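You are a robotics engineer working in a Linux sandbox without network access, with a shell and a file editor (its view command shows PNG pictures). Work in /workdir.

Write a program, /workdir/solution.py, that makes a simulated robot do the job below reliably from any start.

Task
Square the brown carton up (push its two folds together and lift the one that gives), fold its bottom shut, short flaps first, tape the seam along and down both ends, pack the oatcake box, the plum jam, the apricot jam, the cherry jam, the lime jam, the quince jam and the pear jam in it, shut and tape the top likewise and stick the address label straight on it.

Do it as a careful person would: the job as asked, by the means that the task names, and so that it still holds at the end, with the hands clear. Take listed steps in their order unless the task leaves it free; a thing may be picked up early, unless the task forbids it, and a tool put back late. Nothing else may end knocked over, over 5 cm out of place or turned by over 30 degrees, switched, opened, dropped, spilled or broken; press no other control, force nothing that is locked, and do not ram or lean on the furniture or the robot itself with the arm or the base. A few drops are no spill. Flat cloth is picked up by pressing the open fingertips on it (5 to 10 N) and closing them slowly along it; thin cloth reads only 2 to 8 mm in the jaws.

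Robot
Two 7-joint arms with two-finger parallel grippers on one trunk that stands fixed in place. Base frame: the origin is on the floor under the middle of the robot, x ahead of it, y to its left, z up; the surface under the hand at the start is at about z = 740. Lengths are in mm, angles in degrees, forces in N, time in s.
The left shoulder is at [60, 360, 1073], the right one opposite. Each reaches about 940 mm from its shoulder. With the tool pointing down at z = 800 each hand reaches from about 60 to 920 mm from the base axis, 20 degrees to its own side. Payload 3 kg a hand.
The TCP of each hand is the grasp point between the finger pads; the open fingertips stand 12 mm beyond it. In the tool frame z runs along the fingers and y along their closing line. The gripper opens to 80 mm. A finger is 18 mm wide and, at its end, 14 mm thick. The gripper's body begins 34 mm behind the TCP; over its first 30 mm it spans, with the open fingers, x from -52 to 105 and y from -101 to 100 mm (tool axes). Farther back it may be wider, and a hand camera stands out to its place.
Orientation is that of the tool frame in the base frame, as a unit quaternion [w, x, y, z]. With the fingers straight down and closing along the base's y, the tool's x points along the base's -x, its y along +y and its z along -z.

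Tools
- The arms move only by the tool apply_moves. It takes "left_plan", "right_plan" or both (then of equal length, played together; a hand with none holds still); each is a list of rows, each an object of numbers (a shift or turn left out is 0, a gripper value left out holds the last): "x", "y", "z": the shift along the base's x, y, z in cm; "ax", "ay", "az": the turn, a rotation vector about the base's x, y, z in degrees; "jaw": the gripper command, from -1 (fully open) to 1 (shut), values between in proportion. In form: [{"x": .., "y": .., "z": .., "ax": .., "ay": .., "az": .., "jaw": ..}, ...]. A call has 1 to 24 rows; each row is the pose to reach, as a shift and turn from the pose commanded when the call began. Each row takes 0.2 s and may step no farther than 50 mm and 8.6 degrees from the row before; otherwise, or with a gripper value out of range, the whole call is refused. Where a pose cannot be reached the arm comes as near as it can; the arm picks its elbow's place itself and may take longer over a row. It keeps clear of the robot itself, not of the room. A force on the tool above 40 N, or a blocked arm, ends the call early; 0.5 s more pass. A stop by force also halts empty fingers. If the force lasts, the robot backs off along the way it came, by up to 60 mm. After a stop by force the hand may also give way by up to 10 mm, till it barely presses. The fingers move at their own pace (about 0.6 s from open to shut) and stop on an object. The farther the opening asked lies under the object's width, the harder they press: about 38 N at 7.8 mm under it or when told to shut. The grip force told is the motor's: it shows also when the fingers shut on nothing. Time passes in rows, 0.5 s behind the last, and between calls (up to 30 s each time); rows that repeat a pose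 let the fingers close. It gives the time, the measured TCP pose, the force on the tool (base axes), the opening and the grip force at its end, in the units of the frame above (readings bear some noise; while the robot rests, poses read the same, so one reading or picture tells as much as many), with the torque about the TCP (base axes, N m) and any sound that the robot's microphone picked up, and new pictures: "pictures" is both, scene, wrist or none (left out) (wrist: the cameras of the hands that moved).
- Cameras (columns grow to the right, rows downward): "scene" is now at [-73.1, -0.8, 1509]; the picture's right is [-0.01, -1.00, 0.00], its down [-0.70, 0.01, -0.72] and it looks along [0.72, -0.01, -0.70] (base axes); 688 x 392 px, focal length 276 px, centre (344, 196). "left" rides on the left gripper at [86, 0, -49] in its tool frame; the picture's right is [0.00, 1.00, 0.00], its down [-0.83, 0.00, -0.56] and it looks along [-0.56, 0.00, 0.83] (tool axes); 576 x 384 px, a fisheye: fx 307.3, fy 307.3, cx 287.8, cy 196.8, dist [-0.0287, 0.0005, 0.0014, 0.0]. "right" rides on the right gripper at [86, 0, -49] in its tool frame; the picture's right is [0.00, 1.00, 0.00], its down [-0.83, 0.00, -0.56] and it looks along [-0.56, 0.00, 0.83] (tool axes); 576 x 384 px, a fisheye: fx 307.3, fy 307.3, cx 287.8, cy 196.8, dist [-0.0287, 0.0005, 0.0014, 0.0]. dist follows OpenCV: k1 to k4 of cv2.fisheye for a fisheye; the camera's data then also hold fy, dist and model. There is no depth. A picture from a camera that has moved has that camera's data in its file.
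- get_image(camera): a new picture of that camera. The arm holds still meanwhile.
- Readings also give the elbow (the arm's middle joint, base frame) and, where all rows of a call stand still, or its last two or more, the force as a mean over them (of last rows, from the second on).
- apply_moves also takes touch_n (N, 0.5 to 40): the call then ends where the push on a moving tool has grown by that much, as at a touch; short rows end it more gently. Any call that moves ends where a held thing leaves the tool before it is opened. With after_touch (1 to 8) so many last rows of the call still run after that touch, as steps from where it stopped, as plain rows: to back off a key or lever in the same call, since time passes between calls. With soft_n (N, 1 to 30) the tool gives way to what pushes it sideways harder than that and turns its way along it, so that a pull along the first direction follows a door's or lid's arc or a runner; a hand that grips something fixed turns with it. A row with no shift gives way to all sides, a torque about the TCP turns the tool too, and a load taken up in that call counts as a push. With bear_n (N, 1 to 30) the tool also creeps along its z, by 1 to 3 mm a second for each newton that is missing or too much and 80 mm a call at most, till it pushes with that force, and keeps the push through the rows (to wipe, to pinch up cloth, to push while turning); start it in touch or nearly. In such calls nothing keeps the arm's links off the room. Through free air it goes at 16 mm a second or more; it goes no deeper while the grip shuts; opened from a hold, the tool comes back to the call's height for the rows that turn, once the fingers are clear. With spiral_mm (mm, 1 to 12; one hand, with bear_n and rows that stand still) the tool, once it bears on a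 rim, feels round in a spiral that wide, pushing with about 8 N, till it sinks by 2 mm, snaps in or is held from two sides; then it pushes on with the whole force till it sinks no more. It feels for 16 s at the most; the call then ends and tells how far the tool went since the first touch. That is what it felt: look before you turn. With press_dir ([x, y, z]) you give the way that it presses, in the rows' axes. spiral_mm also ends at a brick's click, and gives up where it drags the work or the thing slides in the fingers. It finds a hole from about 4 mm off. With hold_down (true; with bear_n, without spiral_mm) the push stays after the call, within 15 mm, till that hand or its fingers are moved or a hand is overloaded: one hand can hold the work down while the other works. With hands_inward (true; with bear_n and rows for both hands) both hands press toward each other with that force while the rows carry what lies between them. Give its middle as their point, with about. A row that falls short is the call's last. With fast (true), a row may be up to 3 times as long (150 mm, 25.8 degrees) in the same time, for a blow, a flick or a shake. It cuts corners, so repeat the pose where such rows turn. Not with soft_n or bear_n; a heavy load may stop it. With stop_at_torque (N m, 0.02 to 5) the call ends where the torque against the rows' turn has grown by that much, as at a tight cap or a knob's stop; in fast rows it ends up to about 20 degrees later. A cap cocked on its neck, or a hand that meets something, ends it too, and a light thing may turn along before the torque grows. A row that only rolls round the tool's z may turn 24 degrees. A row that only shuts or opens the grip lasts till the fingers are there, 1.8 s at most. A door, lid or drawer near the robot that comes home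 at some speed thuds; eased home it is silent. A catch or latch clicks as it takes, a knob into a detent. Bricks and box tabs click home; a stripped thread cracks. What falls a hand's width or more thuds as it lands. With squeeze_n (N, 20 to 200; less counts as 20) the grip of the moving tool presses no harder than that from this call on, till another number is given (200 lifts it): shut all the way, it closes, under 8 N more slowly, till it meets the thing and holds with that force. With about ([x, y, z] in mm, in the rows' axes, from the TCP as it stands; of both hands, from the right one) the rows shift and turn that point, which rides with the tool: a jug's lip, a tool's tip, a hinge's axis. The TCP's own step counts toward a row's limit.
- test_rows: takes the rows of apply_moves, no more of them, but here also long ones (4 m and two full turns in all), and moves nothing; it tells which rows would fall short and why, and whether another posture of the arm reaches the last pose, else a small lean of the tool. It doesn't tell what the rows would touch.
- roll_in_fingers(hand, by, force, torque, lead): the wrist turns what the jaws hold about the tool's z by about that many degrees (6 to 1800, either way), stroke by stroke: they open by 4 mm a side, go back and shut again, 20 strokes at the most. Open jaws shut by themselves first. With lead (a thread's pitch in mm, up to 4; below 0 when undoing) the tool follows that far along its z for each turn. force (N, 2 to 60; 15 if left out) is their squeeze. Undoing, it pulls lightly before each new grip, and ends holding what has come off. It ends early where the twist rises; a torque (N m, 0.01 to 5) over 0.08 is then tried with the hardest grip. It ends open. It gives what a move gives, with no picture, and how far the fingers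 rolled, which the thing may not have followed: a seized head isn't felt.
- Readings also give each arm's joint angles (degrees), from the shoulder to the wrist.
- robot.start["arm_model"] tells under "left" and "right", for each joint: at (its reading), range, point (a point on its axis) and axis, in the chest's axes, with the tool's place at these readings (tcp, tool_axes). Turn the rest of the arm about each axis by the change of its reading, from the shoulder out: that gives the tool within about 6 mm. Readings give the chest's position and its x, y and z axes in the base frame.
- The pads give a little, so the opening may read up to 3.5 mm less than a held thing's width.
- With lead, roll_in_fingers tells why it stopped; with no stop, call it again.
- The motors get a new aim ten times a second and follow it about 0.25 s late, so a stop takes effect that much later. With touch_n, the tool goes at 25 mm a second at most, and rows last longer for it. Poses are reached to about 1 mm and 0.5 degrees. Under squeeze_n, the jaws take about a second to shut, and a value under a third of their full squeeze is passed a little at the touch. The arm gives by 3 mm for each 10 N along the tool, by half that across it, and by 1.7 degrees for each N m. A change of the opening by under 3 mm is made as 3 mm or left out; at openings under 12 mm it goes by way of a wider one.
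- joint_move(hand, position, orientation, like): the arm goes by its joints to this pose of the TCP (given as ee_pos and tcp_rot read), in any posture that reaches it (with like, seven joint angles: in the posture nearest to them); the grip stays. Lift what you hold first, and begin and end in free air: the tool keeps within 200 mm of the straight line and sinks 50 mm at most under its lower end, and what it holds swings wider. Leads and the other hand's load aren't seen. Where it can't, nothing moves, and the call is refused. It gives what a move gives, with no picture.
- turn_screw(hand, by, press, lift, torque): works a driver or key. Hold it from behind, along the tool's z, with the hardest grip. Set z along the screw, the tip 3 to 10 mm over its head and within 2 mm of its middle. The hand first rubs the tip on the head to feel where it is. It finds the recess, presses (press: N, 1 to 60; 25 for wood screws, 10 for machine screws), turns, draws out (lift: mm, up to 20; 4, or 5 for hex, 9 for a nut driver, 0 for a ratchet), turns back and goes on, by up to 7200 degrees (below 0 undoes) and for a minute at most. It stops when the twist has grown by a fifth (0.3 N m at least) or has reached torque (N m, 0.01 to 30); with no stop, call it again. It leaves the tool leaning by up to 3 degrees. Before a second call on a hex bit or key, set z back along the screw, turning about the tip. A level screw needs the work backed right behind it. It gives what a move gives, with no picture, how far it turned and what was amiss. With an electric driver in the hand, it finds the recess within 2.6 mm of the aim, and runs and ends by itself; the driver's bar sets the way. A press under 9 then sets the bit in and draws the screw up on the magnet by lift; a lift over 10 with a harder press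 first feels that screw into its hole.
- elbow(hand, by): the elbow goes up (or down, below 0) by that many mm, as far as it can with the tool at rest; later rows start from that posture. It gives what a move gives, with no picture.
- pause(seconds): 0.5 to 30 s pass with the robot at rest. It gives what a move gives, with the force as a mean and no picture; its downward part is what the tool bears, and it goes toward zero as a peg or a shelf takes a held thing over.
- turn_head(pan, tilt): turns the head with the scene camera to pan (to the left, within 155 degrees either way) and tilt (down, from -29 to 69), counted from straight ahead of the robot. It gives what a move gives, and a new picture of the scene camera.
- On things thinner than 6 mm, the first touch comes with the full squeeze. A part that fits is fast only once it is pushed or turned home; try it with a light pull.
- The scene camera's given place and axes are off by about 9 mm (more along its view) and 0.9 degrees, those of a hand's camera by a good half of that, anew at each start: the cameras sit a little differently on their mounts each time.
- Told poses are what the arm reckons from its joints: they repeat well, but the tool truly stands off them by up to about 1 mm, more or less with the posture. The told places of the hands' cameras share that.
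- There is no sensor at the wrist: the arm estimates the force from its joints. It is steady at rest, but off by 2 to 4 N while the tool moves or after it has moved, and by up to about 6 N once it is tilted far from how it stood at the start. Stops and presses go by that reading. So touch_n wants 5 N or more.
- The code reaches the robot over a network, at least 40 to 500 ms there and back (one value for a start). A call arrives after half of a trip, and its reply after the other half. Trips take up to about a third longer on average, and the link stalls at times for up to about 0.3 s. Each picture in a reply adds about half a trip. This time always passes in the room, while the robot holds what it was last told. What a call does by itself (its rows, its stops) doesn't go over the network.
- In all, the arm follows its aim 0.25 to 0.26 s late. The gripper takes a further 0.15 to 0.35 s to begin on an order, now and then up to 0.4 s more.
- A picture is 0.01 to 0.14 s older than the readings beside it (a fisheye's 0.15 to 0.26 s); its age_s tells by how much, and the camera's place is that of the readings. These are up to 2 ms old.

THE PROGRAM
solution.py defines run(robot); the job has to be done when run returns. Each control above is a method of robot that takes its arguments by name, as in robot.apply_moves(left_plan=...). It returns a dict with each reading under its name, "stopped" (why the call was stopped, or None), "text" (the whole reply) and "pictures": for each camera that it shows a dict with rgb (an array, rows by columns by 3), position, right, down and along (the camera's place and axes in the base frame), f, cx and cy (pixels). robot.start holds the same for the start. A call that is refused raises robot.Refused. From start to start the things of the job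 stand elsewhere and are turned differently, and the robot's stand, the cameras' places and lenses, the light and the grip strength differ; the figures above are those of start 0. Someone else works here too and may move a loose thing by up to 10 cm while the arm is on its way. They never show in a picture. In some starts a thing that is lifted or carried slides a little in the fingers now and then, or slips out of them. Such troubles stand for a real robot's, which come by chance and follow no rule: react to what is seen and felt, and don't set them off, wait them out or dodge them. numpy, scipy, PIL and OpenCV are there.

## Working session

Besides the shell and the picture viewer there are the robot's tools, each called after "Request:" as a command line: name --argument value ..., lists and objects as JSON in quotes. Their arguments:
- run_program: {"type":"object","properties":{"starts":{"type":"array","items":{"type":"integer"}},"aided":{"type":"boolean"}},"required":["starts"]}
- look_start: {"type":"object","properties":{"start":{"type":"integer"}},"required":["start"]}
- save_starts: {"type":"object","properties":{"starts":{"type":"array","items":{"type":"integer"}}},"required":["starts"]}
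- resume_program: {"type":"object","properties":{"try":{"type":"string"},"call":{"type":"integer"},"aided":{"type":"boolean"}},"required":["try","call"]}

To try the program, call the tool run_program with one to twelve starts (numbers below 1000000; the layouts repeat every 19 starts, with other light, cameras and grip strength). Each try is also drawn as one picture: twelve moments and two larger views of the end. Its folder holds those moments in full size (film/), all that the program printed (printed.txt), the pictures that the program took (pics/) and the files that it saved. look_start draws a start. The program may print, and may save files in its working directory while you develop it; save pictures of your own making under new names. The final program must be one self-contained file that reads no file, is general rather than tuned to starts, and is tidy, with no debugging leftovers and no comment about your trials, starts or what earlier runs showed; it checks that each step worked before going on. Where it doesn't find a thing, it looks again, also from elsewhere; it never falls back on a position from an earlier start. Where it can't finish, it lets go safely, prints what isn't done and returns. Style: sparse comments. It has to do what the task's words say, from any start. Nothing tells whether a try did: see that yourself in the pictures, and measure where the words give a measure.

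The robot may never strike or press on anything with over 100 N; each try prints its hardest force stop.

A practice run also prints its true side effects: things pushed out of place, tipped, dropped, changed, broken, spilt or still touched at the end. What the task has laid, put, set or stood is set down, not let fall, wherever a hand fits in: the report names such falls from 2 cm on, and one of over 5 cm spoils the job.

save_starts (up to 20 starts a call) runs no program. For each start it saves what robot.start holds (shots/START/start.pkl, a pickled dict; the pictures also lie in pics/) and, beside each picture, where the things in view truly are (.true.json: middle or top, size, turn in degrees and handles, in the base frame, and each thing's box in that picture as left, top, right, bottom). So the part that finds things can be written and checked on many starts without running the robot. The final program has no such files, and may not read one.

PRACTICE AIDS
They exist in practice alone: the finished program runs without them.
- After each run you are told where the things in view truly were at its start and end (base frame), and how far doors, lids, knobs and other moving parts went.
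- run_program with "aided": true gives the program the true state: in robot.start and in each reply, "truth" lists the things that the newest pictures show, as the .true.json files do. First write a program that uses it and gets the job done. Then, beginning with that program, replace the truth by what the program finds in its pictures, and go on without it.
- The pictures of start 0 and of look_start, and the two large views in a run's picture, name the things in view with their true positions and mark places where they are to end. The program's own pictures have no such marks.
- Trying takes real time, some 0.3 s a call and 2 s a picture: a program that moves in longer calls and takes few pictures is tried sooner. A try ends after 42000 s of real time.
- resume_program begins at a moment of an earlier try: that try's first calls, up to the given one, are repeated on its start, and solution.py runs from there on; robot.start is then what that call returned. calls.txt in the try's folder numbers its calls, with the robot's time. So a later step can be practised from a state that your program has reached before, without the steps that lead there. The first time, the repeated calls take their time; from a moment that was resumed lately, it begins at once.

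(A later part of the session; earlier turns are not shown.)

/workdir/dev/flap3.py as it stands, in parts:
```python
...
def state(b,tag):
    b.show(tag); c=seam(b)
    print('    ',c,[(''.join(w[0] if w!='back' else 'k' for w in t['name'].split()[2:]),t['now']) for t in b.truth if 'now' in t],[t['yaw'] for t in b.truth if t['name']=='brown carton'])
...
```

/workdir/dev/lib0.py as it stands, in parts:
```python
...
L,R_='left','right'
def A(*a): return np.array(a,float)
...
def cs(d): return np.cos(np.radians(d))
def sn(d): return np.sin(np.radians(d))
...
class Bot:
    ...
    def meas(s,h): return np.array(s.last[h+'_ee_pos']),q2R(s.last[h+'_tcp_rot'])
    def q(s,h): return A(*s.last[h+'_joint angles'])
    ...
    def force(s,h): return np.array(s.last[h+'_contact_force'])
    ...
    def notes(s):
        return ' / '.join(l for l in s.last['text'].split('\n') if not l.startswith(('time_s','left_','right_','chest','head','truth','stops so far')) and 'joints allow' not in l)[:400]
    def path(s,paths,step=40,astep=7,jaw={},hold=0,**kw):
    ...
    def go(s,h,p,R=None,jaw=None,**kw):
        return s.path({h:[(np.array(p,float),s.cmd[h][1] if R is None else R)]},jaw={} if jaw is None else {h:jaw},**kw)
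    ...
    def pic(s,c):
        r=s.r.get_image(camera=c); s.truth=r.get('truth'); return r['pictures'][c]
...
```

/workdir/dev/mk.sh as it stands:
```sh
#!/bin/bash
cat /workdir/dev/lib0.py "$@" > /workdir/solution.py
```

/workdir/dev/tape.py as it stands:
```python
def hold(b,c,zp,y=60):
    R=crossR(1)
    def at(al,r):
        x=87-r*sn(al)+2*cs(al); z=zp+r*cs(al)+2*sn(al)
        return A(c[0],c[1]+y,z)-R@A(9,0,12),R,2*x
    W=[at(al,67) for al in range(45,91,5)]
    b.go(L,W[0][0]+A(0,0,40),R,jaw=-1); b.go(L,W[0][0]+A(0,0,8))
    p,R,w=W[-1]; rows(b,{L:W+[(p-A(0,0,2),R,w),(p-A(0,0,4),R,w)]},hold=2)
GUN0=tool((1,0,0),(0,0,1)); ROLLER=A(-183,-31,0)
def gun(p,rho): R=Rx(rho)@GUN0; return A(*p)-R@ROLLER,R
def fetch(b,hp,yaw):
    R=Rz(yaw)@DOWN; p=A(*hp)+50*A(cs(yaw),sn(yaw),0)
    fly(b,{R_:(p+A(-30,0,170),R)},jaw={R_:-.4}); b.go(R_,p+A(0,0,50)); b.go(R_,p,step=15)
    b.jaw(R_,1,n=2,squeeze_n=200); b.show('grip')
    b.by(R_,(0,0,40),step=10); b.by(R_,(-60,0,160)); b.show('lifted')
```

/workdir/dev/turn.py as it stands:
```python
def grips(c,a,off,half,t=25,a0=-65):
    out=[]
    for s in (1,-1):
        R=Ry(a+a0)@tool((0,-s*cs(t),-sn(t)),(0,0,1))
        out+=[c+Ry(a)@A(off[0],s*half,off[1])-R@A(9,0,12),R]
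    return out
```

View /workdir/v/a.png

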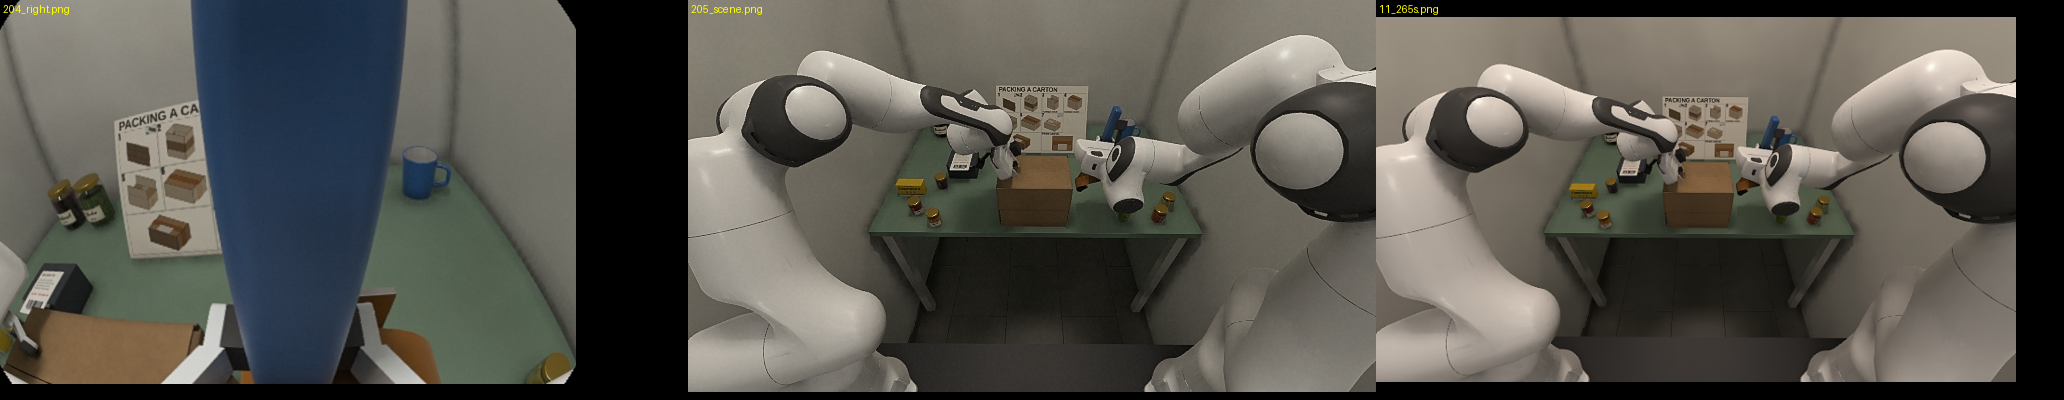

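```bash
cd /workdir; cat > dev/e1.py <<'E'
def rep(b,tag,pics=()):
    p,R=b.meas(R_); print(tag,'roller',p+R@ROLLER,'F',b.force(R_),'T',A(*b.last['right_wrist_torque']),'L',b.force(L),b.q(R_).round(),b.notes())
    for c in pics: b.pic(c)
def run(robot):
    b=Bot(robot); c=A(646,-8); top=929
    G=lambda y,z,r:gun((c[0],c[1]+y,top+z),r)
    b.go(R_,*G(-142,-55,8),step=8,hold=2); rep(b,'near')
    for y in (-136,-132,-128):
        b.go(R_,*G(y,-55,8),step=3,hold=2); rep(b,y)
    b.go(R_,*G(-128,-25,8),step=6,hold=2); rep(b,'up',['scene'])
    b.go(R_,*G(-128,-4,8),step=6,hold=2); rep(b,'edge')
    b.path({R_:[G(-124-9*cs(a),9*sn(a),8) for a in (20,45,70,90)]},step=3,hold=2); rep(b,'round',['left'])
    b.go(R_,*G(-80,9,0),step=8,hold=2); rep(b,-80)
    b.go(R_,*G(-30,9,0),step=8,hold=2); rep(b,-30,['left']); state(b,'')
    print([t for t in b.truth if 'tape' in t['name']]); print(b.last['text'][:1500])
E
dev/mk.sh dev/turn.py dev/flap.py dev/flap2.py dev/flap3.py dev/tape.py dev/e1.py
```

```text
(no output)
```

Request:
resume_program --try "044_start0" --call 161 --aided true

```text
start 0: the program ran to its end; ended at 285 s after 13 calls; force stops 0; side effects: parcel back bottom is still touched; parcel front bottom is still touched; parcel gun is still touched; picture: runs/045_start0/film.png
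truly, at the start (base frame, mm): oatcake box middle [719.0, 250.0, 770.0], turned 57.0 degrees; brown carton inside top [675.0, 70.0, 828.0], turned -90.0 degrees; plum jam middle [765.0, 368.0, 772.0], turned 77.0 degrees; apricot jam middle [563.0, 234.0, 772.0], turned 22.0 degrees; cherry jam middle [625.0, 432.0, 772.0], turned -41.0 degrees; lime jam middle [599.0, -341.0, 772.0], turned 100.0 degrees; quince jam middle [593.0, -466.0, 772.0], turned -20.0 degrees; pear jam middle [690.0, -287.0, 772.0], turned -75.0 degrees; address label middle [845.0, 295.0, 815.0], turned -90.0 degrees; brown carton back bottom flap middle [626.0, -100.0, 752.0], turned to 0.0 degrees (shut 90.0, open 0.0); brown carton back wall middle [720.0, -100.0, 752.0], turned to 178.0 degrees (shut 90.0, open 0.0); brown carton back top flap middle [814.0, -100.0, 752.0], turned to 0.0 degrees (shut 90.0, open 0.0); blue tape gun middle [834.0, -371.0, 769.0], turned 10.0 degrees; brown carton left bottom flap middle [630.0, 105.0, 749.0], turned to 0.0 degrees (shut 90.0, open 0.0); brown carton left wall middle [720.0, 105.0, 749.0], turned to 2.0 degrees (shut 90.0, open 0.0); brown carton front bottom flap middle [626.0, 70.0, 742.0], turned to 0.0 degrees (shut 90.0, open 0.0)
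truly, at the end (base frame, mm): brown carton middle [560.0, -8.0, 876.0], turned -90.0 degrees; oatcake box middle [730.0, 480.0, 770.0], turned 90.0 degrees; brown carton inside top [647.0, -8.0, 921.0], turned -90.0 degrees; plum jam middle [765.0, 368.0, 772.0], turned 77.0 degrees; apricot jam middle [570.0, 350.0, 772.0], turned -69.0 degrees; cherry jam middle [625.0, 432.0, 772.0], turned -41.0 degrees; lime jam middle [599.0, -341.0, 772.0], turned 100.0 degrees; quince jam middle [593.0, -466.0, 772.0], turned -20.0 degrees; pear jam middle [660.0, -519.0, 772.0], turned 15.0 degrees; address label middle [845.0, 295.0, 815.0], turned -90.0 degrees; brown carton left bottom flap middle [647.0, 71.0, 923.0], turned to 90.0 degrees (shut 90.0, open 0.0); blue tape gun middle [644.0, -101.0, 1091.0], turned -90.0 degrees; brown carton front bottom flap middle [603.0, -8.0, 927.0], turned to 90.3 degrees (shut 90.0, open 0.0); brown carton back bottom flap middle [690.0, -8.0, 927.0], turned to 90.3 degrees (shut 90.0, open 0.0); brown carton left wall middle [647.0, 114.0, 876.0], turned to 89.9 degrees (shut 90.0, open 0.0); brown carton back wall middle [733.0, -8.0, 876.0], turned to 90.1 degrees (shut 90.0, open 0.0)
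truly, parts that move: brown carton back bottom flap turns from 90 (shut) to 0 (open) degrees: 0 at the start, 0 to 90.3 on the way, 90.3 at the end; brown carton back wall turns from 90 (shut) to 0 (open) degrees: 178 at the start, 90.1 to 178 on the way, 90.1 at the end; brown carton back top flap turns from 90 (shut) to 0 (open) degrees: 0 at the start, 0 to 0 on the way, 0 at the end; brown carton left bottom flap turns from 90 (shut) to 0 (open) degrees: 0 at the start, 0 to 90 on the way, 90 at the end; brown carton left wall turns from 90 (shut) to 0 (open) degrees: 2 at the start, 2 to 89.9 on the way, 89.9 at the end; brown carton front bottom flap turns from 90 (shut) to 0 (open) degrees: 0 at the start, 0 to 90.3 on the way, 90.3 at the end; brown carton right bottom flap turns from 90 (shut) to 0 (open) degrees: 89.7 at the start, 86.9 to 90 on the way, 90 at the end; brown carton front top flap turns from 90 (shut) to 0 (open) degrees: 0.5 at the start, 0.5 to 0.8 on the way, 0.5 at the end
-0.5  0.3  0.2] L [ 1.8  0.6 12.4] [  62.    4.  -42.  138. -155.   54.   -5.] 
-132 roller [ 647.  -146.2  872.2] F [-0.9 -7.5 -4.8] T [-1.   0.2  0.3] L [ 1.7  0.6 12.4] [  62.    4.  -42.  138. -155.   54.   -6.] 
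-128 roller [ 646.6 -143.8  872.6] F [-1.  -9.  -3.9] T [-1.1  0.2  0.2] L [ 1.8  0.9 12.3] [  62.    4.  -41.  138. -154.   53.   -7.] 
  note: heard: rip
up roller [ 646.2 -143.1  901.8] F [-0.3 -6.8 -6.3] T [-1.1  0.3  0.2] L [ 1.5  1.4 12.4] [  61.   -0.  -41.  137. -154.   51.  -11.] heard: rip
  note: heard: rip
edge roller [ 646.7 -143.2  923.3] F [-1.1 -6.4 -5.7] T [-1.   0.3  0.2] L [ 1.5  1.7 12.6] [  61.   -3.  -41.  137. -153.   48.  -14.] heard: rip
  note: heard: rip
round roller [ 646.8 -135.   938.4] F [-2.1 -5.5 -0.4] T [-0.8  0.4  0.3] L [ 2.   1.  12.2] [  60.   -5.  -40.  136. -152.   47.  -16.] heard: rip
-80 roller [648.2 -98.9 938.9] F [ -0.2 -11.5   3.7] T [-1.7  0.4  0.6] L [ 0.8  2.9 12.2] [  63.    0.  -35.  131. -142.   48.  -30.] 
  note: heard: rip
-30 roller [648.1 -40.  944.2] F [ 0.9 -3.2 10.4] T [-0.9  0.4  0.2] L [ 1.8  2.4 11.8] [  64.    5.  -32.  126. -135.   49.  -32.] heard: rip
 t 284.1 | l [646.6  60.  943.3] F[ 1.8  2.4 11.8] w40.0 | r [ 646.3  -68.9 1127.5] F[ 0.9 -3.2 10.4] w29.4
     [647.  -8.] [('lbf', 90.0), ('fbf', 90.3), ('kbf', 90.3), ('lw', 89.9), ('kw', 90.1)] [-90.0]
[{'name': 'blue tape gun', 'centre': [644.0, -101.0, 1091.0], 'size': [307.0, 125.0, 58.0], 'yaw': -90.0, 'tilt': 90, 'foot_top_z': [925.0, 1256.0], 'handles': [[644.0, -52.0, 1172.0]]}]
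time_s: 284.1
left_ee_pos: [646.6, 60.0, 943.3]
left_tcp_rot: [0.171, 0.687, 0.686, -0.169]
left_contact_force: [1.8, 2.4, 11.8]
left_mean force: [1.73, 2.46, 11.78]
left_wrist_torque: [-0.2, 0.36, -0.23]
left_gripper_width: 40.0
left_finger_force: 0.0
left_joint angles: [-15.4, 30.3, 41.7, 110.8, 10.7, 35.9, -77.9]
left_elbow: [279.9, 364.0, 1314.8]
right_ee_pos: [646.3, -68.9, 1127.5]
right_tcp_rot: [0.004, 0.704, 0.004, 0.711]
right_contact_force: [0.9, -3.2, 10.4]
right_mean force: [0.66, -3.23, 10.55]
right_wrist_torque: [-0.88, 0.42, 0.18]
right_gripper_width: 29.4
right_finger_force: 38.2
right_joint angles: [64.5, 4.6, -32.3, 125.9, -134.8, 48.8, -31.7]
right_elbow: [141.1, -294.0, 1381.9]
right joints allow a turn about the tool's z of: [150.0, -180.0]
chest position: [-0.6, -0.0, 1073.1]
chest axes: [[1.0, 0.0, 0.0005], [0.0, 1.0, 0.0], [-0.0005, 0.0, 1.0]]
head pan, tilt: [-0.5, 44.3]
heard: rip
stops so far: 1, the hardest at 47 N
```

```bash
cd /workdir; ls runs/045_start0 runs/045_start0/pics; cat dev/tape.py; cat dev/e1.py; cat dev/lib0.py
```

```text
runs/045_start0:
calls.txt
film
film.png
pics
printed.txt
solution.py

runs/045_start0/pics:
208_scene.json
208_scene.png
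214_scene.json
214_scene.png
217_left.json
217_left.png
220_left.json
220_left.png
221_scene.json
221_scene.png
def hold(b,c,zp,y=60):
    R=crossR(1)
    def at(al,r):
        x=87-r*sn(al)+2*cs(al); z=zp+r*cs(al)+2*sn(al)
        return A(c[0],c[1]+y,z)-R@A(9,0,12),R,2*x
    W=[at(al,67) for al in range(45,91,5)]
    b.go(L,W[0][0]+A(0,0,40),R,jaw=-1); b.go(L,W[0][0]+A(0,0,8))
    p,R,w=W[-1]; rows(b,{L:W+[(p-A(0,0,2),R,w),(p-A(0,0,4),R,w)]},hold=2)
GUN0=tool((1,0,0),(0,0,1)); ROLLER=A(-183,-31,0)
def gun(p,rho): R=Rx(rho)@GUN0; return A(*p)-R@ROLLER,R
def fetch(b,hp,yaw):
    R=Rz(yaw)@DOWN; p=A(*hp)+50*A(cs(yaw),sn(yaw),0)
    fly(b,{R_:(p+A(-30,0,170),R)},jaw={R_:-.4}); b.go(R_,p+A(0,0,50)); b.go(R_,p,step=15)
    b.jaw(R_,1,n=2,squeeze_n=200); b.show('grip')
    b.by(R_,(0,0,40),step=10); b.by(R_,(-60,0,160)); b.show('lifted')
def rep(b,tag,pics=()):
    p,R=b.meas(R_); print(tag,'roller',p+R@ROLLER,'F',b.force(R_),'T',A(*b.last['right_wrist_torque']),'L',b.force(L),b.q(R_).round(),b.notes())
    for c in pics: b.pic(c)
def run(robot):
    b=Bot(robot); c=A(646,-8); top=929
    G=lambda y,z,r:gun((c[0],c[1]+y,top+z),r)
    b.go(R_,*G(-142,-55,8),step=8,hold=2); rep(b,'near')
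    for y in (-136,-132,-128):
        b.go(R_,*G(y,-55,8),step=3,hold=2); rep(b,y)
    b.go(R_,*G(-128,-25,8),step=6,hold=2); rep(b,'up',['scene'])
    b.go(R_,*G(-128,-4,8),step=6,hold=2); rep(b,'edge')
    b.path({R_:[G(-124-9*cs(a),9*sn(a),8) for a in (20,45,70,90)]},step=3,hold=2); rep(b,'round',['left'])
    b.go(R_,*G(-80,9,0),step=8,hold=2); rep(b,-80)
    b.go(R_,*G(-30,9,0),step=8,hold=2); rep(b,-30,['left']); state(b,'')
    print([t for t in b.truth if 'tape' in t['name']]); print(b.last['text'][:1500])
import numpy as np, cv2, time, json, os, sys
from scipy.spatial.transform import Rotation as Rot
np.set_printoptions(precision=1,suppress=True,linewidth=200)
HANDS=('left','right')
L,R_='left','right'
def A(*a): return np.array(a,float)
def norm(v): return float(np.linalg.norm(v))
def unit(v): v=np.asarray(v,float); return v/np.linalg.norm(v)
def rot(axis,deg):
    x,y,z=unit(axis); a=np.radians(deg); K=np.array([[0,-z,y],[z,0,-x],[-y,x,0]])
    return np.eye(3)+np.sin(a)*K+(1-np.cos(a))*K@K
def Rx(d): return rot((1,0,0),d)
def Ry(d): return rot((0,1,0),d)
def Rz(d): return rot((0,0,1),d)
def cs(d): return np.cos(np.radians(d))
def sn(d): return np.sin(np.radians(d))
DOWN=np.diag([-1.,1,-1])
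def q2R(q): return Rot.from_quat([q[1],q[2],q[3],q[0]]).as_matrix()
def R2q(R): x,y,z,w=Rot.from_matrix(R).as_quat(); return [float(w),float(x),float(y),float(z)]
def rv(R): return np.degrees(Rot.from_matrix(R).as_rotvec())
def tool(z,x):
    z=unit(z); x=np.asarray(x,float); x=unit(x-z*(x@z)); return np.c_[x,np.cross(z,x),z]
class Arm:
    def __init__(s,m,chest):
        s.at=A(*m['at']); s.lo,s.hi=np.array(m['range']).T; s.pt=np.array(m['point'])+chest
        s.ax=np.array([unit(a) for a in m['axis']]); s.tcp=A(*m['tcp'])+chest; s.R=Rot.from_matrix(np.array(m['tool_axes']).T).as_matrix()
    def fk(s,q):
        R=np.eye(3); t=np.zeros(3); P=[];X=[]
        for i in range(7):
            P.append(R@s.pt[i]+t); X.append(R@s.ax[i]); Q=rot(s.ax[i],q[i]-s.at[i])
            t=t+R@(s.pt[i]-Q@s.pt[i]); R=R@Q
        return R@s.tcp+t,R@s.R,np.array(P),np.array(X)
    def ik(s,p,R,q0,it=60,pull=0.03,margin=2):
        q=np.array(q0,float); mid=(s.lo+s.hi)/2; half=(s.hi-s.lo)/2
        for k in range(it):
            a,B,P,X=s.fk(q); e=np.r_[p-a,np.radians(rv(R@B.T))*300]
            if norm(e)<.3 and k>it/3: break
            J=np.r_[np.cross(X,a-P).T,X.T*300]*np.pi/180
            u=(q-mid)/half; g=-u**7*half*pull*(k<it*.6)
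            free=np.ones(7)
            for _ in range(2):
                Jf=J*free; Ji=Jf.T@np.linalg.inv(Jf@Jf.T+.05*np.eye(6)); d=Ji@e+(g-Ji@(Jf@g))*free
                bad=((q+d>s.hi-margin)&(q>=s.hi-margin-1e-6))|((q+d<s.lo+margin)&(q<=s.lo+margin+1e-6))
                if not bad.any(): break
                free[bad]=0
            d*=min(1,15/max(1e-9,abs(d).max())); q=np.clip(q+d,s.lo+margin,s.hi-margin)
        a,B,_,_=s.fk(q)
        return q,norm(np.r_[p-a,np.radians(rv(R@B.T))*300])
    def slack(s,q): return float(np.minimum(q-s.lo,s.hi-q).min())
class Bot:
    def __init__(s,robot):
        s.r=robot; s.strict=True; s.last=robot.start; s.cmd={}; s.sync()
        if 'arm_model' in robot.start: s.arm={h:Arm(robot.start['arm_model'][h],A(*robot.start['chest position'])) for h in HANDS}
    def meas(s,h): return np.array(s.last[h+'_ee_pos']),q2R(s.last[h+'_tcp_rot'])
    def q(s,h): return A(*s.last[h+'_joint angles'])
    def sync(s,hs=HANDS):
        for h in hs: s.cmd[h]=s.meas(h)
    def force(s,h): return np.array(s.last[h+'_contact_force'])
    def width(s,h): return s.last[h+'_gripper_width']
    def notes(s):
        return ' / '.join(l for l in s.last['text'].split('\n') if not l.startswith(('time_s','left_','right_','chest','head','truth','stops so far')) and 'joints allow' not in l)[:400]
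    def path(s,paths,step=40,astep=7,jaw={},hold=0,**kw):
        cur={h:s.cmd[h] for h in paths}; rows={h:[] for h in paths}
        for i in range(len(next(iter(paths.values())))):
            n=1
            for h in paths:
                p,R=paths[h][i][:2]
                n=max(n,int(np.ceil(norm(p-cur[h][0])/step)),int(np.ceil(norm(rv(R@cur[h][1].T))/astep)))
            for h in paths:
                p,R=paths[h][i][:2]; p0,R0=cur[h]; w=rv(R@R0.T)
                for k in range(1,n+1):
                    rows[h].append((p0+(p-p0)*k/n,Rot.from_rotvec(np.radians(w)*k/n).as_matrix()@R0))
                cur[h]=(np.array(p,float),R)
        for h in paths: rows[h]+=[rows[h][-1]]*hold
        N=len(next(iter(rows.values()))); i=0
        while i<N:
            m=min(N-i,20); args={}
            for h in paths:
                p0,R0=s.cmd[h]; Ls=[]
                for p,R in rows[h][i:i+m]:
                    d=(p-p0)/10; w=rv(R@R0.T)
                    row=dict(x=d[0],y=d[1],z=d[2],ax=w[0],ay=w[1],az=w[2])
                    if h in jaw: row['jaw']=jaw[h]
                    Ls.append({k:float(v) for k,v in row.items()})
                args[h+'_plan']=Ls
            k2=dict(kw)
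            if i+m<N: k2.pop('pictures',None)
            s.last=s.r.apply_moves(**args,**k2)
            nt=s.notes()
            if nt.strip(' /') and not nt.endswith('as far along as the tool got'): print('  note:',nt)
            if s.last['stopped']:
                s.sync(paths)
                if 'touch_n' not in kw and s.strict: s.show('STOP'); s.tr(); raise SystemExit
                return False
            for h in paths:
                s.cmd[h]=rows[h][i+m-1]
                e=s.meas(h)[0]-s.cmd[h][0]; a=norm(rv(s.meas(h)[1]@s.cmd[h][1].T))
                if 'bear_n' in kw or 'soft_n' in kw: s.sync([h])
                elif norm(e)>4+.7*norm(s.force(h)) or a>2+2*norm(s.last[h+'_wrist_torque']): print('  off',h,e,round(a,1),s.q(h)); s.sync([h])
            i+=m
        return True
    def go(s,h,p,R=None,jaw=None,**kw):
        return s.path({h:[(np.array(p,float),s.cmd[h][1] if R is None else R)]},jaw={} if jaw is None else {h:jaw},**kw)
    def by(s,h,d,**kw): return s.go(h,s.cmd[h][0]+A(*d),**kw)
    def go2(s,pl,Rl,pr,Rr,**kw):
        return s.path({'left':[(np.array(pl,float),Rl)],'right':[(np.array(pr,float),Rr)]},**kw)
    def jm(s,h,p,R,like=None):
        s.last=s.r.joint_move(hand=h,position=[float(v) for v in p],orientation=R2q(R),**({} if like is None else {'like':[float(v) for v in like]})); s.sync([h])
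    def jaw(s,h,j,n=1,**kw):
        s.last=s.r.apply_moves(**{k+'_plan':[{'jaw':j}]*n for k in ([h] if isinstance(h,str) else h)},**kw)
    def pic(s,c):
        r=s.r.get_image(camera=c); s.truth=r.get('truth'); return r['pictures'][c]
    def show(s,tag=''):
        L=s.last
        print(tag,'t',L['time_s'],*[f"| {h[0]} {A(*L[h+'_ee_pos'])} F{A(*L[h+'_contact_force'])} w{L[h+'_gripper_width']}" for h in HANDS])
    def tr(s,*keys,cam='scene'):
        s.pic(cam); out=[]
        for t in s.truth or []:
            n=t['name'].replace('brown carton','C')
            if any(k in n for k in keys) or not keys and n[0]=='C':
                if 'now' in t: out.append(''.join(w[0] if w!='back' else 'k' for w in n.split()[1:])+f"={t['now']:.1f}")
                elif 'centre' in t: out.append(f"{n} {[int(v) for v in t['centre']]} y{t['yaw']:.0f} t{t['tilt']}")
        print('   T:',' '.join(sorted(out)))
CAM=A(86,0,-49); CAMR=np.array([[0,1,0],[-.8275,0,-.5614],[-.5614,0,.8275]]).T
def campose(pos,target,down):
    z=unit(A(*target)-A(*pos)); d=A(*down); d=unit(d-z*(d@z)); r=np.cross(d,z)
    R=np.c_[r,d,z]@CAMR.T
    R=Rot.from_matrix(R).as_matrix()
    return A(*pos)-R@CAM,R
```

```bash
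cd /workdir; cat runs/045_start0/printed.txt | head -60; cat runs/045_start0/calls.txt | tail -20; cat dev/flap.py dev/flap2.py dev/flap3.py dev/turn.py; cat dev/sheet.py
```

```text
near roller [ 646.1 -149.4  874.4] F [ 0.1 -2.8 -4.5] T [-0.2  0.2  0.4] L [ 1.8  0.3 12.3] [  61.    4.  -42.  139. -156.   53.   -4.] 
-136 roller [ 645.9 -146.3  873.5] F [-0.1 -5.2 -4.4] T [-0.5  0.3  0.2] L [ 1.8  0.6 12.4] [  62.    4.  -42.  138. -155.   54.   -5.] 
-132 roller [ 647.  -146.2  872.2] F [-0.9 -7.5 -4.8] T [-1.   0.2  0.3] L [ 1.7  0.6 12.4] [  62.    4.  -42.  138. -155.   54.   -6.] 
-128 roller [ 646.6 -143.8  872.6] F [-1.  -9.  -3.9] T [-1.1  0.2  0.2] L [ 1.8  0.9 12.3] [  62.    4.  -41.  138. -154.   53.   -7.] 
  note: heard: rip
up roller [ 646.2 -143.1  901.8] F [-0.3 -6.8 -6.3] T [-1.1  0.3  0.2] L [ 1.5  1.4 12.4] [  61.   -0.  -41.  137. -154.   51.  -11.] heard: rip
  note: heard: rip
edge roller [ 646.7 -143.2  923.3] F [-1.1 -6.4 -5.7] T [-1.   0.3  0.2] L [ 1.5  1.7 12.6] [  61.   -3.  -41.  137. -153.   48.  -14.] heard: rip
  note: heard: rip
round roller [ 646.8 -135.   938.4] F [-2.1 -5.5 -0.4] T [-0.8  0.4  0.3] L [ 2.   1.  12.2] [  60.   -5.  -40.  136. -152.   47.  -16.] heard: rip
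-80 roller [648.2 -98.9 938.9] F [ -0.2 -11.5   3.7] T [-1.7  0.4  0.6] L [ 0.8  2.9 12.2] [  63.    0.  -35.  131. -142.   48.  -30.] 
  note: heard: rip
-30 roller [648.1 -40.  944.2] F [ 0.9 -3.2 10.4] T [-0.9  0.4  0.2] L [ 1.8  2.4 11.8] [  64.    5.  -32.  126. -135.   49.  -32.] heard: rip
 t 284.1 | l [646.6  60.  943.3] F[ 1.8  2.4 11.8] w40.0 | r [ 646.3  -68.9 1127.5] F[ 0.9 -3.2 10.4] w29.4
     [647.  -8.] [('lbf', 90.0), ('fbf', 90.3), ('kbf', 90.3), ('lw', 89.9), ('kw', 90.1)] [-90.0]
[{'name': 'blue tape gun', 'centre': [644.0, -101.0, 1091.0], 'size': [307.0, 125.0, 58.0], 'yaw': -90.0, 'tilt': 90, 'foot_top_z': [925.0, 1256.0], 'handles': [[644.0, -52.0, 1172.0]]}]
time_s: 284.1
left_ee_pos: [646.6, 60.0, 943.3]
left_tcp_rot: [0.171, 0.687, 0.686, -0.169]
left_contact_force: [1.8, 2.4, 11.8]
left_mean force: [1.73, 2.46, 11.78]
left_wrist_torque: [-0.2, 0.36, -0.23]
left_gripper_width: 40.0
left_finger_force: 0.0
left_joint angles: [-15.4, 30.3, 41.7, 110.8, 10.7, 35.9, -77.9]
left_elbow: [279.9, 364.0, 1314.8]
right_ee_pos: [646.3, -68.9, 1127.5]
right_tcp_rot: [0.004, 0.704, 0.004, 0.711]
right_contact_force: [0.9, -3.2, 10.4]
right_mean force: [0.66, -3.23, 10.55]
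right_wrist_torque: [-0.88, 0.42, 0.18]
right_gripper_width: 29.4
right_finger_force: 38.2
right_joint angles: [64.5, 4.6, -32.3, 125.9, -134.8, 48.8, -31.7]
right_elbow: [141.1, -294.0, 1381.9]
right joints allow a turn about the tool's z of: [150.0, -180.0]
chest position: [-0.6, -0.0, 1073.1]
chest axes: [[1.0, 0.0, 0.0005], [0.0, 1.0, 0.0], [-0.0005, 0.0, 1.0]]
head pan, tilt: [-0.5, 44.3]
heard: rip
stops so far: 1, the hardest at 47 N
155 252.9 s apply_moves
156 255.3 s apply_moves
157 257.2 s apply_moves
158 262.4 s joint_move
159 264.7 s apply_moves
160 264.9 s get_image
161 265.2 s get_image
162 266.9 s apply_moves
163 268.4 s apply_moves
164 269.9 s apply_moves
165 271.4 s apply_moves
166 273.5 s apply_moves
167 273.7 s get_image
168 275.6 s apply_moves
169 278.5 s apply_moves
170 278.7 s get_image
171 281.7 s apply_moves
172 284.1 s apply_moves
173 284.3 s get_image
174 284.6 s get_image
def jw(w): return float(np.clip(1-w/40,-1,1))
def finger(R,n,side,w):
    k=-R.T@n
    return A(9*np.clip(k[0]*8,-1,1),side*(w/2+7)+7*np.clip(k[1]*8,-1,1),12)
def touch(piv,d,phi,r,R,side=0,w=0):
    e=d*sn(phi)+A(0,0,cs(phi)); n=-d*cs(phi)+A(0,0,sn(phi))
    return piv+e*r+n*2-R@finger(R,n,side,w),R
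def rows(b,W,hold=0,**kw):
    # W: hand -> list of (p,R,width)
    N=len(next(iter(W.values()))); W={h:v+[v[-1]]*hold for h,v in W.items()}
    for i in range(0,N+hold,24):
        args={}
        for h in W:
            p0,R0=b.cmd[h]
            args[h+'_plan']=[dict(zip(('x','y','z','ax','ay','az','jaw'),map(float,[*(p-p0)/10,*rv(R@R0.T),jw(w)]))) for p,R,w in W[h][i:i+24]]
        b.last=b.r.apply_moves(**args,**kw)
        if b.last['stopped']: print('  note:',b.notes()); b.show('STOP'); b.tr(); raise SystemExit
        for h in W: b.cmd[h]=W[h][i:i+24][-1][:2]
    return True

T=20
def endR(s,ro,t=T): return Ry(-ro)@tool((0,-s*cs(t),-sn(t)),(0,0,1))
def span(I,al,r):
    ro=al
    for _ in range(4):
        o=2+11.5*abs(sn(al-ro)); d=A(87-r*sn(al)+o*cs(al),r*cs(al)+o*sn(al))-I
        w=np.sqrt(d@d-11.5**2); ro=np.degrees(np.arctan2(d[1],d[0])-np.arctan2(11.5,w))
    return w-14,ro
def corner(R,w): return R@A(-9,-np.sign(R[0,1])*(w/2+14),12)

def ocorner(R,w): return R@A(-9,np.sign(R[0,1])*w/2,12)
def seam(b):
    b.pic('scene')
    T={t['name'][13:]:t for t in b.truth if t['name'].startswith('brown carton ')}
    t=T['inside']; return A(*t['top'][:2])


def shut(b,c,zp):
    S={L:1,R_:-1}; P={}; xi=22
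    for h,s in S.items():
        R=endR(s,30); piv=A(c[0],c[1]+s*122,zp); d=A(0,-s,0); sd=-np.sign(R[0,1])
        P[h]=[touch(piv,d,f,r,R,sd,80) for f,r in zip((0,10,20,30,40,50,60,70,80,90,97),(60,57,53,48,42,36,31,28,26,25,25))]
        for p,_ in P[h]: p[0]=c[0]+xi-corner(R,80)[0]
        P[h].append((P[h][-1][0]-A(0,s*2,9),R))
    b.path({h:[(P[h][0][0]+A(0,s*70,100),P[h][0][1]),(P[h][0][0]+A(0,s*30,0),P[h][0][1])] for h,s in S.items()},jaw={L:-1,R_:-1})
    b.path(P,step=6,hold=2); b.show('97'); b.tr()
    I={h:b.cmd[h][0]+corner(b.cmd[h][1],80) for h in S}
    W={h:[] for h in S}
    for al in (0,5,10,15,20,25,30,35,40,46,53,60):
        w,ro=span(A(xi,-8),al,52-al*.22)
        for h,s in S.items():
            R=endR(s,ro); prev=W[h][-1][:2] if W[h] else b.cmd[h]
            W[h]+=[(*prev,w),(I[h]-corner(R,w),R,w)]
    rows(b,W,hold=2); b.show(al); b.tr()
    def two(i,o):
        d=o-i; w=np.hypot(d[0],d[2])-14; R=endR(1,np.degrees(np.arctan2(d[2],d[0])))
        return i-corner(R,w),R,w
    def off(h):
        p,R=b.meas(h); b.go(h,p+A(0,0,7),R,step=4); b.show('lifted'); b.by(h,(0,S[h]*45,5),step=12)
    off(L); b.tr()
    y=I[L][1]; i1=A(c[0]-32,y,zp+4-11); O=i1+80*A(cs(33),0,sn(33))
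    p,R,w=two(i1,O); b.go(L,p+A(0,45,40),R,jaw=jw(w),hold=1); b.go(L,p+A(0,0,30)); b.go(L,p,step=5,hold=2); b.show('stepped'); b.tr()
    off(R_); b.by(R_,(0,-20,80)); b.show('right off'); b.tr()
    rows(b,{L:[two(i1,i1+80*A(cs(a),0,sn(a))) for a in np.linspace(33,2,12)]},hold=2); b.show('flat'); b.tr()
    o1=i1+80*A(cs(2),0,sn(2))
    i2=o1-A(42,0,0); up=A(0,0,15)
    rows(b,{L:[two(i1+(up+A(0,0,6))*k/3,o1) for k in (1,2,3)]+[two(i1+up+A(i2[0]-i1[0],0,3)*k/9,o1) for k in range(1,10)]},hold=2)
    rows(b,{L:[two(i2+up*k/5,o1) for k in (3,2,1,0)]},hold=2); b.show('narrow'); b.tr()
    c=seam(b); zp+=4; b.go(R_,A(c[0]-110,c[1]-150,zp+150),DOWN,jaw=1)
    piv=A(c[0]-87,c[1]-20,zp)
    P=[touch(piv,A(1,0,0),a,72-a*.2,DOWN) for a in range(0,91,5)]
    b.go(R_,P[0][0]+A(-20,0,50)); b.go(R_,P[0][0]+A(-20,0,0)); b.path({R_:P+[(P[-1][0]-A(0,0,7),DOWN)]},step=8,hold=2); b.show('front'); b.tr()
    i3=o1-A(93,0,0)
    rows(b,{L:[two(i2+up*k/5,o1) for k in (1,2,3)]+[two(i2+up*.6+(i3-i2)*k/10,o1) for k in range(1,11)]},hold=2)
    rows(b,{L:[two(i3+up*k/5,o1) for k in (2,1,0)]},hold=2); b.show('wide')
    b.by(R_,(0,0,100)); b.tr(); b.show()
S={L:1,R_:-1}
def sideR(s,t=12): return tool((0,-s*sn(t),-cs(t)),(-1,0,0))
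def crossR(s,t=28): return tool((0,-s*sn(t),-cs(t)),(0,s,0))
def shorts(b,c,zp,last):
    P={}
    F=np.linspace(0,last,16)
    for h,s in S.items():
        R=sideR(s); piv=A(c[0]+10,c[1]+s*122,zp)
        P[h]=[touch(piv,A(0,-s,0),f,np.interp(f,(0,45,90,135),(58,52,36,28)),R,-s,80) for f in F]
    b.path({h:[(P[h][0][0]+A(0,s*40,90),P[h][0][1]),(P[h][0][0]+A(0,s*20,0),P[h][0][1])] for h,s in S.items()},jaw={L:-1,R_:-1})
    b.path(P,step=12,hold=1); b.show(last); b.tr()
    b.path({h:[P[h][i] for i in (14,12,10,8)]+[(P[h][8][0]+A(0,s*40,110),P[h][0][1])] for h,s in S.items()},step=25); b.tr()
def longs(b,c,zp,F,w=56,f0=0):
    P={}
    for h,s in S.items():
        R=crossR(s); piv=A(c[0]+s*87,c[1]+s*6,zp); side=-np.sign(R[0,1])*s
        P[h]=[touch(piv,A(-s,0,0),f,62,R,side,w) for f in range(0,91,5)]
    k=f0//5
    fly(b,{h:(A(c[0],c[1]+s*200,zp+170),P[h][k][1]) for h,s in S.items()})
    b.path({h:[(P[h][k][0]+A(s*8,s*20,60),P[h][k][1]),(P[h][k][0]+A(s*8,0,0),P[h][k][1])] for h,s in S.items()},jaw={h:jw(w) for h in S})
    for f in F:
        b.path({h:P[h][k:f//5+1] for h in S},step=8,hold=2); k=f//5+1; b.show(f); b.tr()
def takeover(b,c,w=56,w2=24):
    b.by(R_,(0,-70,-2),step=15); b.show('right aside')
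    p,R=b.cmd[L]; xf=p[0]-w/2
    rows(b,{L:[(A(xf+v/2,p[1]+(w-v),p[2]),R,v) for v in np.linspace(w,w2,8)]},hold=2)
    p=b.cmd[L][0]; b.go(L,A(c[0],p[1],p[2]),step=6,hold=1); b.show('over'); b.tr()
    b.by(R_,(0,-60,100)); b.show('held'); b.tr()
def seam(b):
    b.pic('scene')
    T={t['name'][13:]:t for t in b.truth if t['name'].startswith('brown carton')}
    if 'inside' in T: return A(*T['inside']['top'][:2])
    for k,d in (('left wall',(0,-122)),('right wall',(0,122)),('',(87,0)),('back wall',(-87,0))):
        if k in T: return A(*T[k]['centre'][:2])+d
    for k,d in (('front bottom flap',(87,0)),('back bottom flap',(-87,0))):
        if k in T: return A(*T[k]['pivot'][:2])+d
YAW={L:-53,R_:57}
def split(h,R):
    a=np.cross(A(0,0,-1),R[:,2]); t=a/max(norm(a),1e-9)*np.degrees(np.arctan2(norm(a),-R[2,2]))
    x=(Rot.from_rotvec(np.radians(-t)).as_matrix()@R)[:,0]; y=np.degrees(np.arctan2(-x[1],-x[0]))
    return np.r_[t[:2],(y-YAW[h]+180)%360-180+YAW[h]]
def join(v): return Rot.from_rotvec(np.radians([v[0],v[1],0])).as_matrix()@Rz(v[2])@DOWN
def fly(b,T,**kw):
    V={h:(split(h,b.cmd[h][1]),split(h,T[h][1])) for h in T}
    n=max(1,max(int(np.ceil(max(1.15*norm(V[h][1]-V[h][0])/7,norm(T[h][0]-b.cmd[h][0])/40))) for h in T))
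    return b.path({h:[(b.cmd[h][0]+(T[h][0]-b.cmd[h][0])*k/n,join(V[h][0]+(V[h][1]-V[h][0])*k/n)) for k in range(1,n+1)] for h in T},astep=8.3,step=48,**kw)
XI=29
class End:
    """A hand that reaches in over one end of the carton, its fingers astride one long flap."""
    def __init__(s,b,h,e,c,zp): s.b,s.h,s.e,s.s=b,h,e,S[h]; s.o=A(c[0],c[1],zp)
    def R(s,ro): return endR(s.s,s.e*ro)
    def tip(s,R,w): return R@A(-9,-s.e*np.sign(R[0,1])*(w/2+14),12)
    def at(s,i,y,ro,w):
        R=s.R(ro); return s.o+A(s.e*i[0],s.s*y,i[1])-s.tip(R,w),R,w
    def two(s,i,o,y=95):
        d=A(*o)-A(*i); return s.at(i,y,np.degrees(np.arctan2(d[1],d[0])),norm(d)-14)
    def short(s):
        return [s.at((XI,32),140,15,80),s.at((XI,30),97,15,80),s.at((XI,0),96,15,80),s.at((XI,-11),95,15,80)]
    def pinch(s):
        out=[s.at((XI,-11),95,ro,80) for ro in (18,22,26,30,34)]
        for al in (0,5,10,15,20,25,30,35,40,46,52,58,64):
            w,ro=span(A(XI,-8),al,58-al*.22); out+=[(*out[-1][:2],w),s.at((XI,-11),95,ro,w)]
        return out
    def on(s,al,r): return A(87-r*sn(al)+2*cs(al),4+r*cs(al)+2*sn(al))
    def finish(s,zi):
        K=[((22,-10),s.on(62,35)),((20,zi),s.on(60,38)),((-5,zi),s.on(60,46)),((-28,zi),s.on(62,52)),((-30,zi),s.on(90,52))]
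        out=[]
        for (i0,o0),(i1,o1),n in zip(K,K[1:],(4,6,6,8)):
            out+=[s.two(A(*i0)+(A(*i1)-i0)*k/n,o0+(o1-o0)*k/n) for k in range(1,n+1)]
        return out
    def glide(s,i0,o0,i1,o1,n): return [s.two(A(*i0)+(A(*i1)-i0)*k/n,A(*o0)+(A(*o1)-o0)*k/n) for k in range(1,n+1)]
def state(b,tag):
    b.show(tag); c=seam(b)
    print('    ',c,[(''.join(w[0] if w!='back' else 'k' for w in t['name'].split()[2:]),t['now']) for t in b.truth if 'now' in t],[t['yaw'] for t in b.truth if t['name']=='brown carton'])
def shut3(b,c,zp):
    shorts(b,c,zp,105); c=seam(b)
    E={L:End(b,L,-1,c,zp),R_:End(b,R_,1,c,zp)}; l,r=E[L],E[R_]
    P={h:E[h].short() for h in S}
    b.path({h:[(P[h][0][0]+A(0,s*60,140),P[h][0][1]),(P[h][0][0]+A(0,s*20,0),P[h][0][1])] for h,s in S.items()},jaw={L:-1,R_:-1})
    b.path(P,step=8,hold=2); state(b,'short')
    W={h:E[h].pinch() for h in S}; print([round(w[2]) for w in W[L]])
    rows(b,W,hold=2); state(b,'pinch')
    rows(b,{h:W[h][-2:-15:-2] for h in S},hold=2); state(b,'back')
    b.path({h:[(b.cmd[h][0]+A(0,0,8),b.cmd[h][1]),(b.cmd[h][0]+A(0,s*45,12),b.cmd[h][1]),(b.cmd[h][0]+A(0,s*90,90),b.cmd[h][1])] for h,s in S.items()},step=12); state(b,'out')
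def grips(c,a,off,half,t=25,a0=-65):
    out=[]
    for s in (1,-1):
        R=Ry(a+a0)@tool((0,-s*cs(t),-sn(t)),(0,0,1))
        out+=[c+Ry(a)@A(off[0],s*half,off[1])-R@A(9,0,12),R]
    return out
import sys
from PIL import Image,ImageDraw
# sheet.py cols scale files...
cols=int(sys.argv[1]); sc=float(sys.argv[2]); ims=[]
for f in sys.argv[3:]:
    f,*c=f.split('@'); f=sorted(__import__('glob').glob(f))[-1]; a=Image.open(f).convert('RGB')
    if c: a=a.crop(tuple(map(int,c[0].split(','))))
    a=a.resize((int(a.width*sc),int(a.height*sc)),Image.LANCZOS); ImageDraw.Draw(a).text((3,3),f.split('/')[-1],fill=(255,255,0)); ims.append(a)
w=max(a.width for a in ims);h=max(a.height for a in ims)
W=Image.new('RGB',(w*min(cols,len(ims)),h*((len(ims)+cols-1)//cols)))
for i,a in enumerate(ims): W.paste(a,((i%cols)*w,(i//cols)*h))
W.save('/workdir/v/a.png')
```

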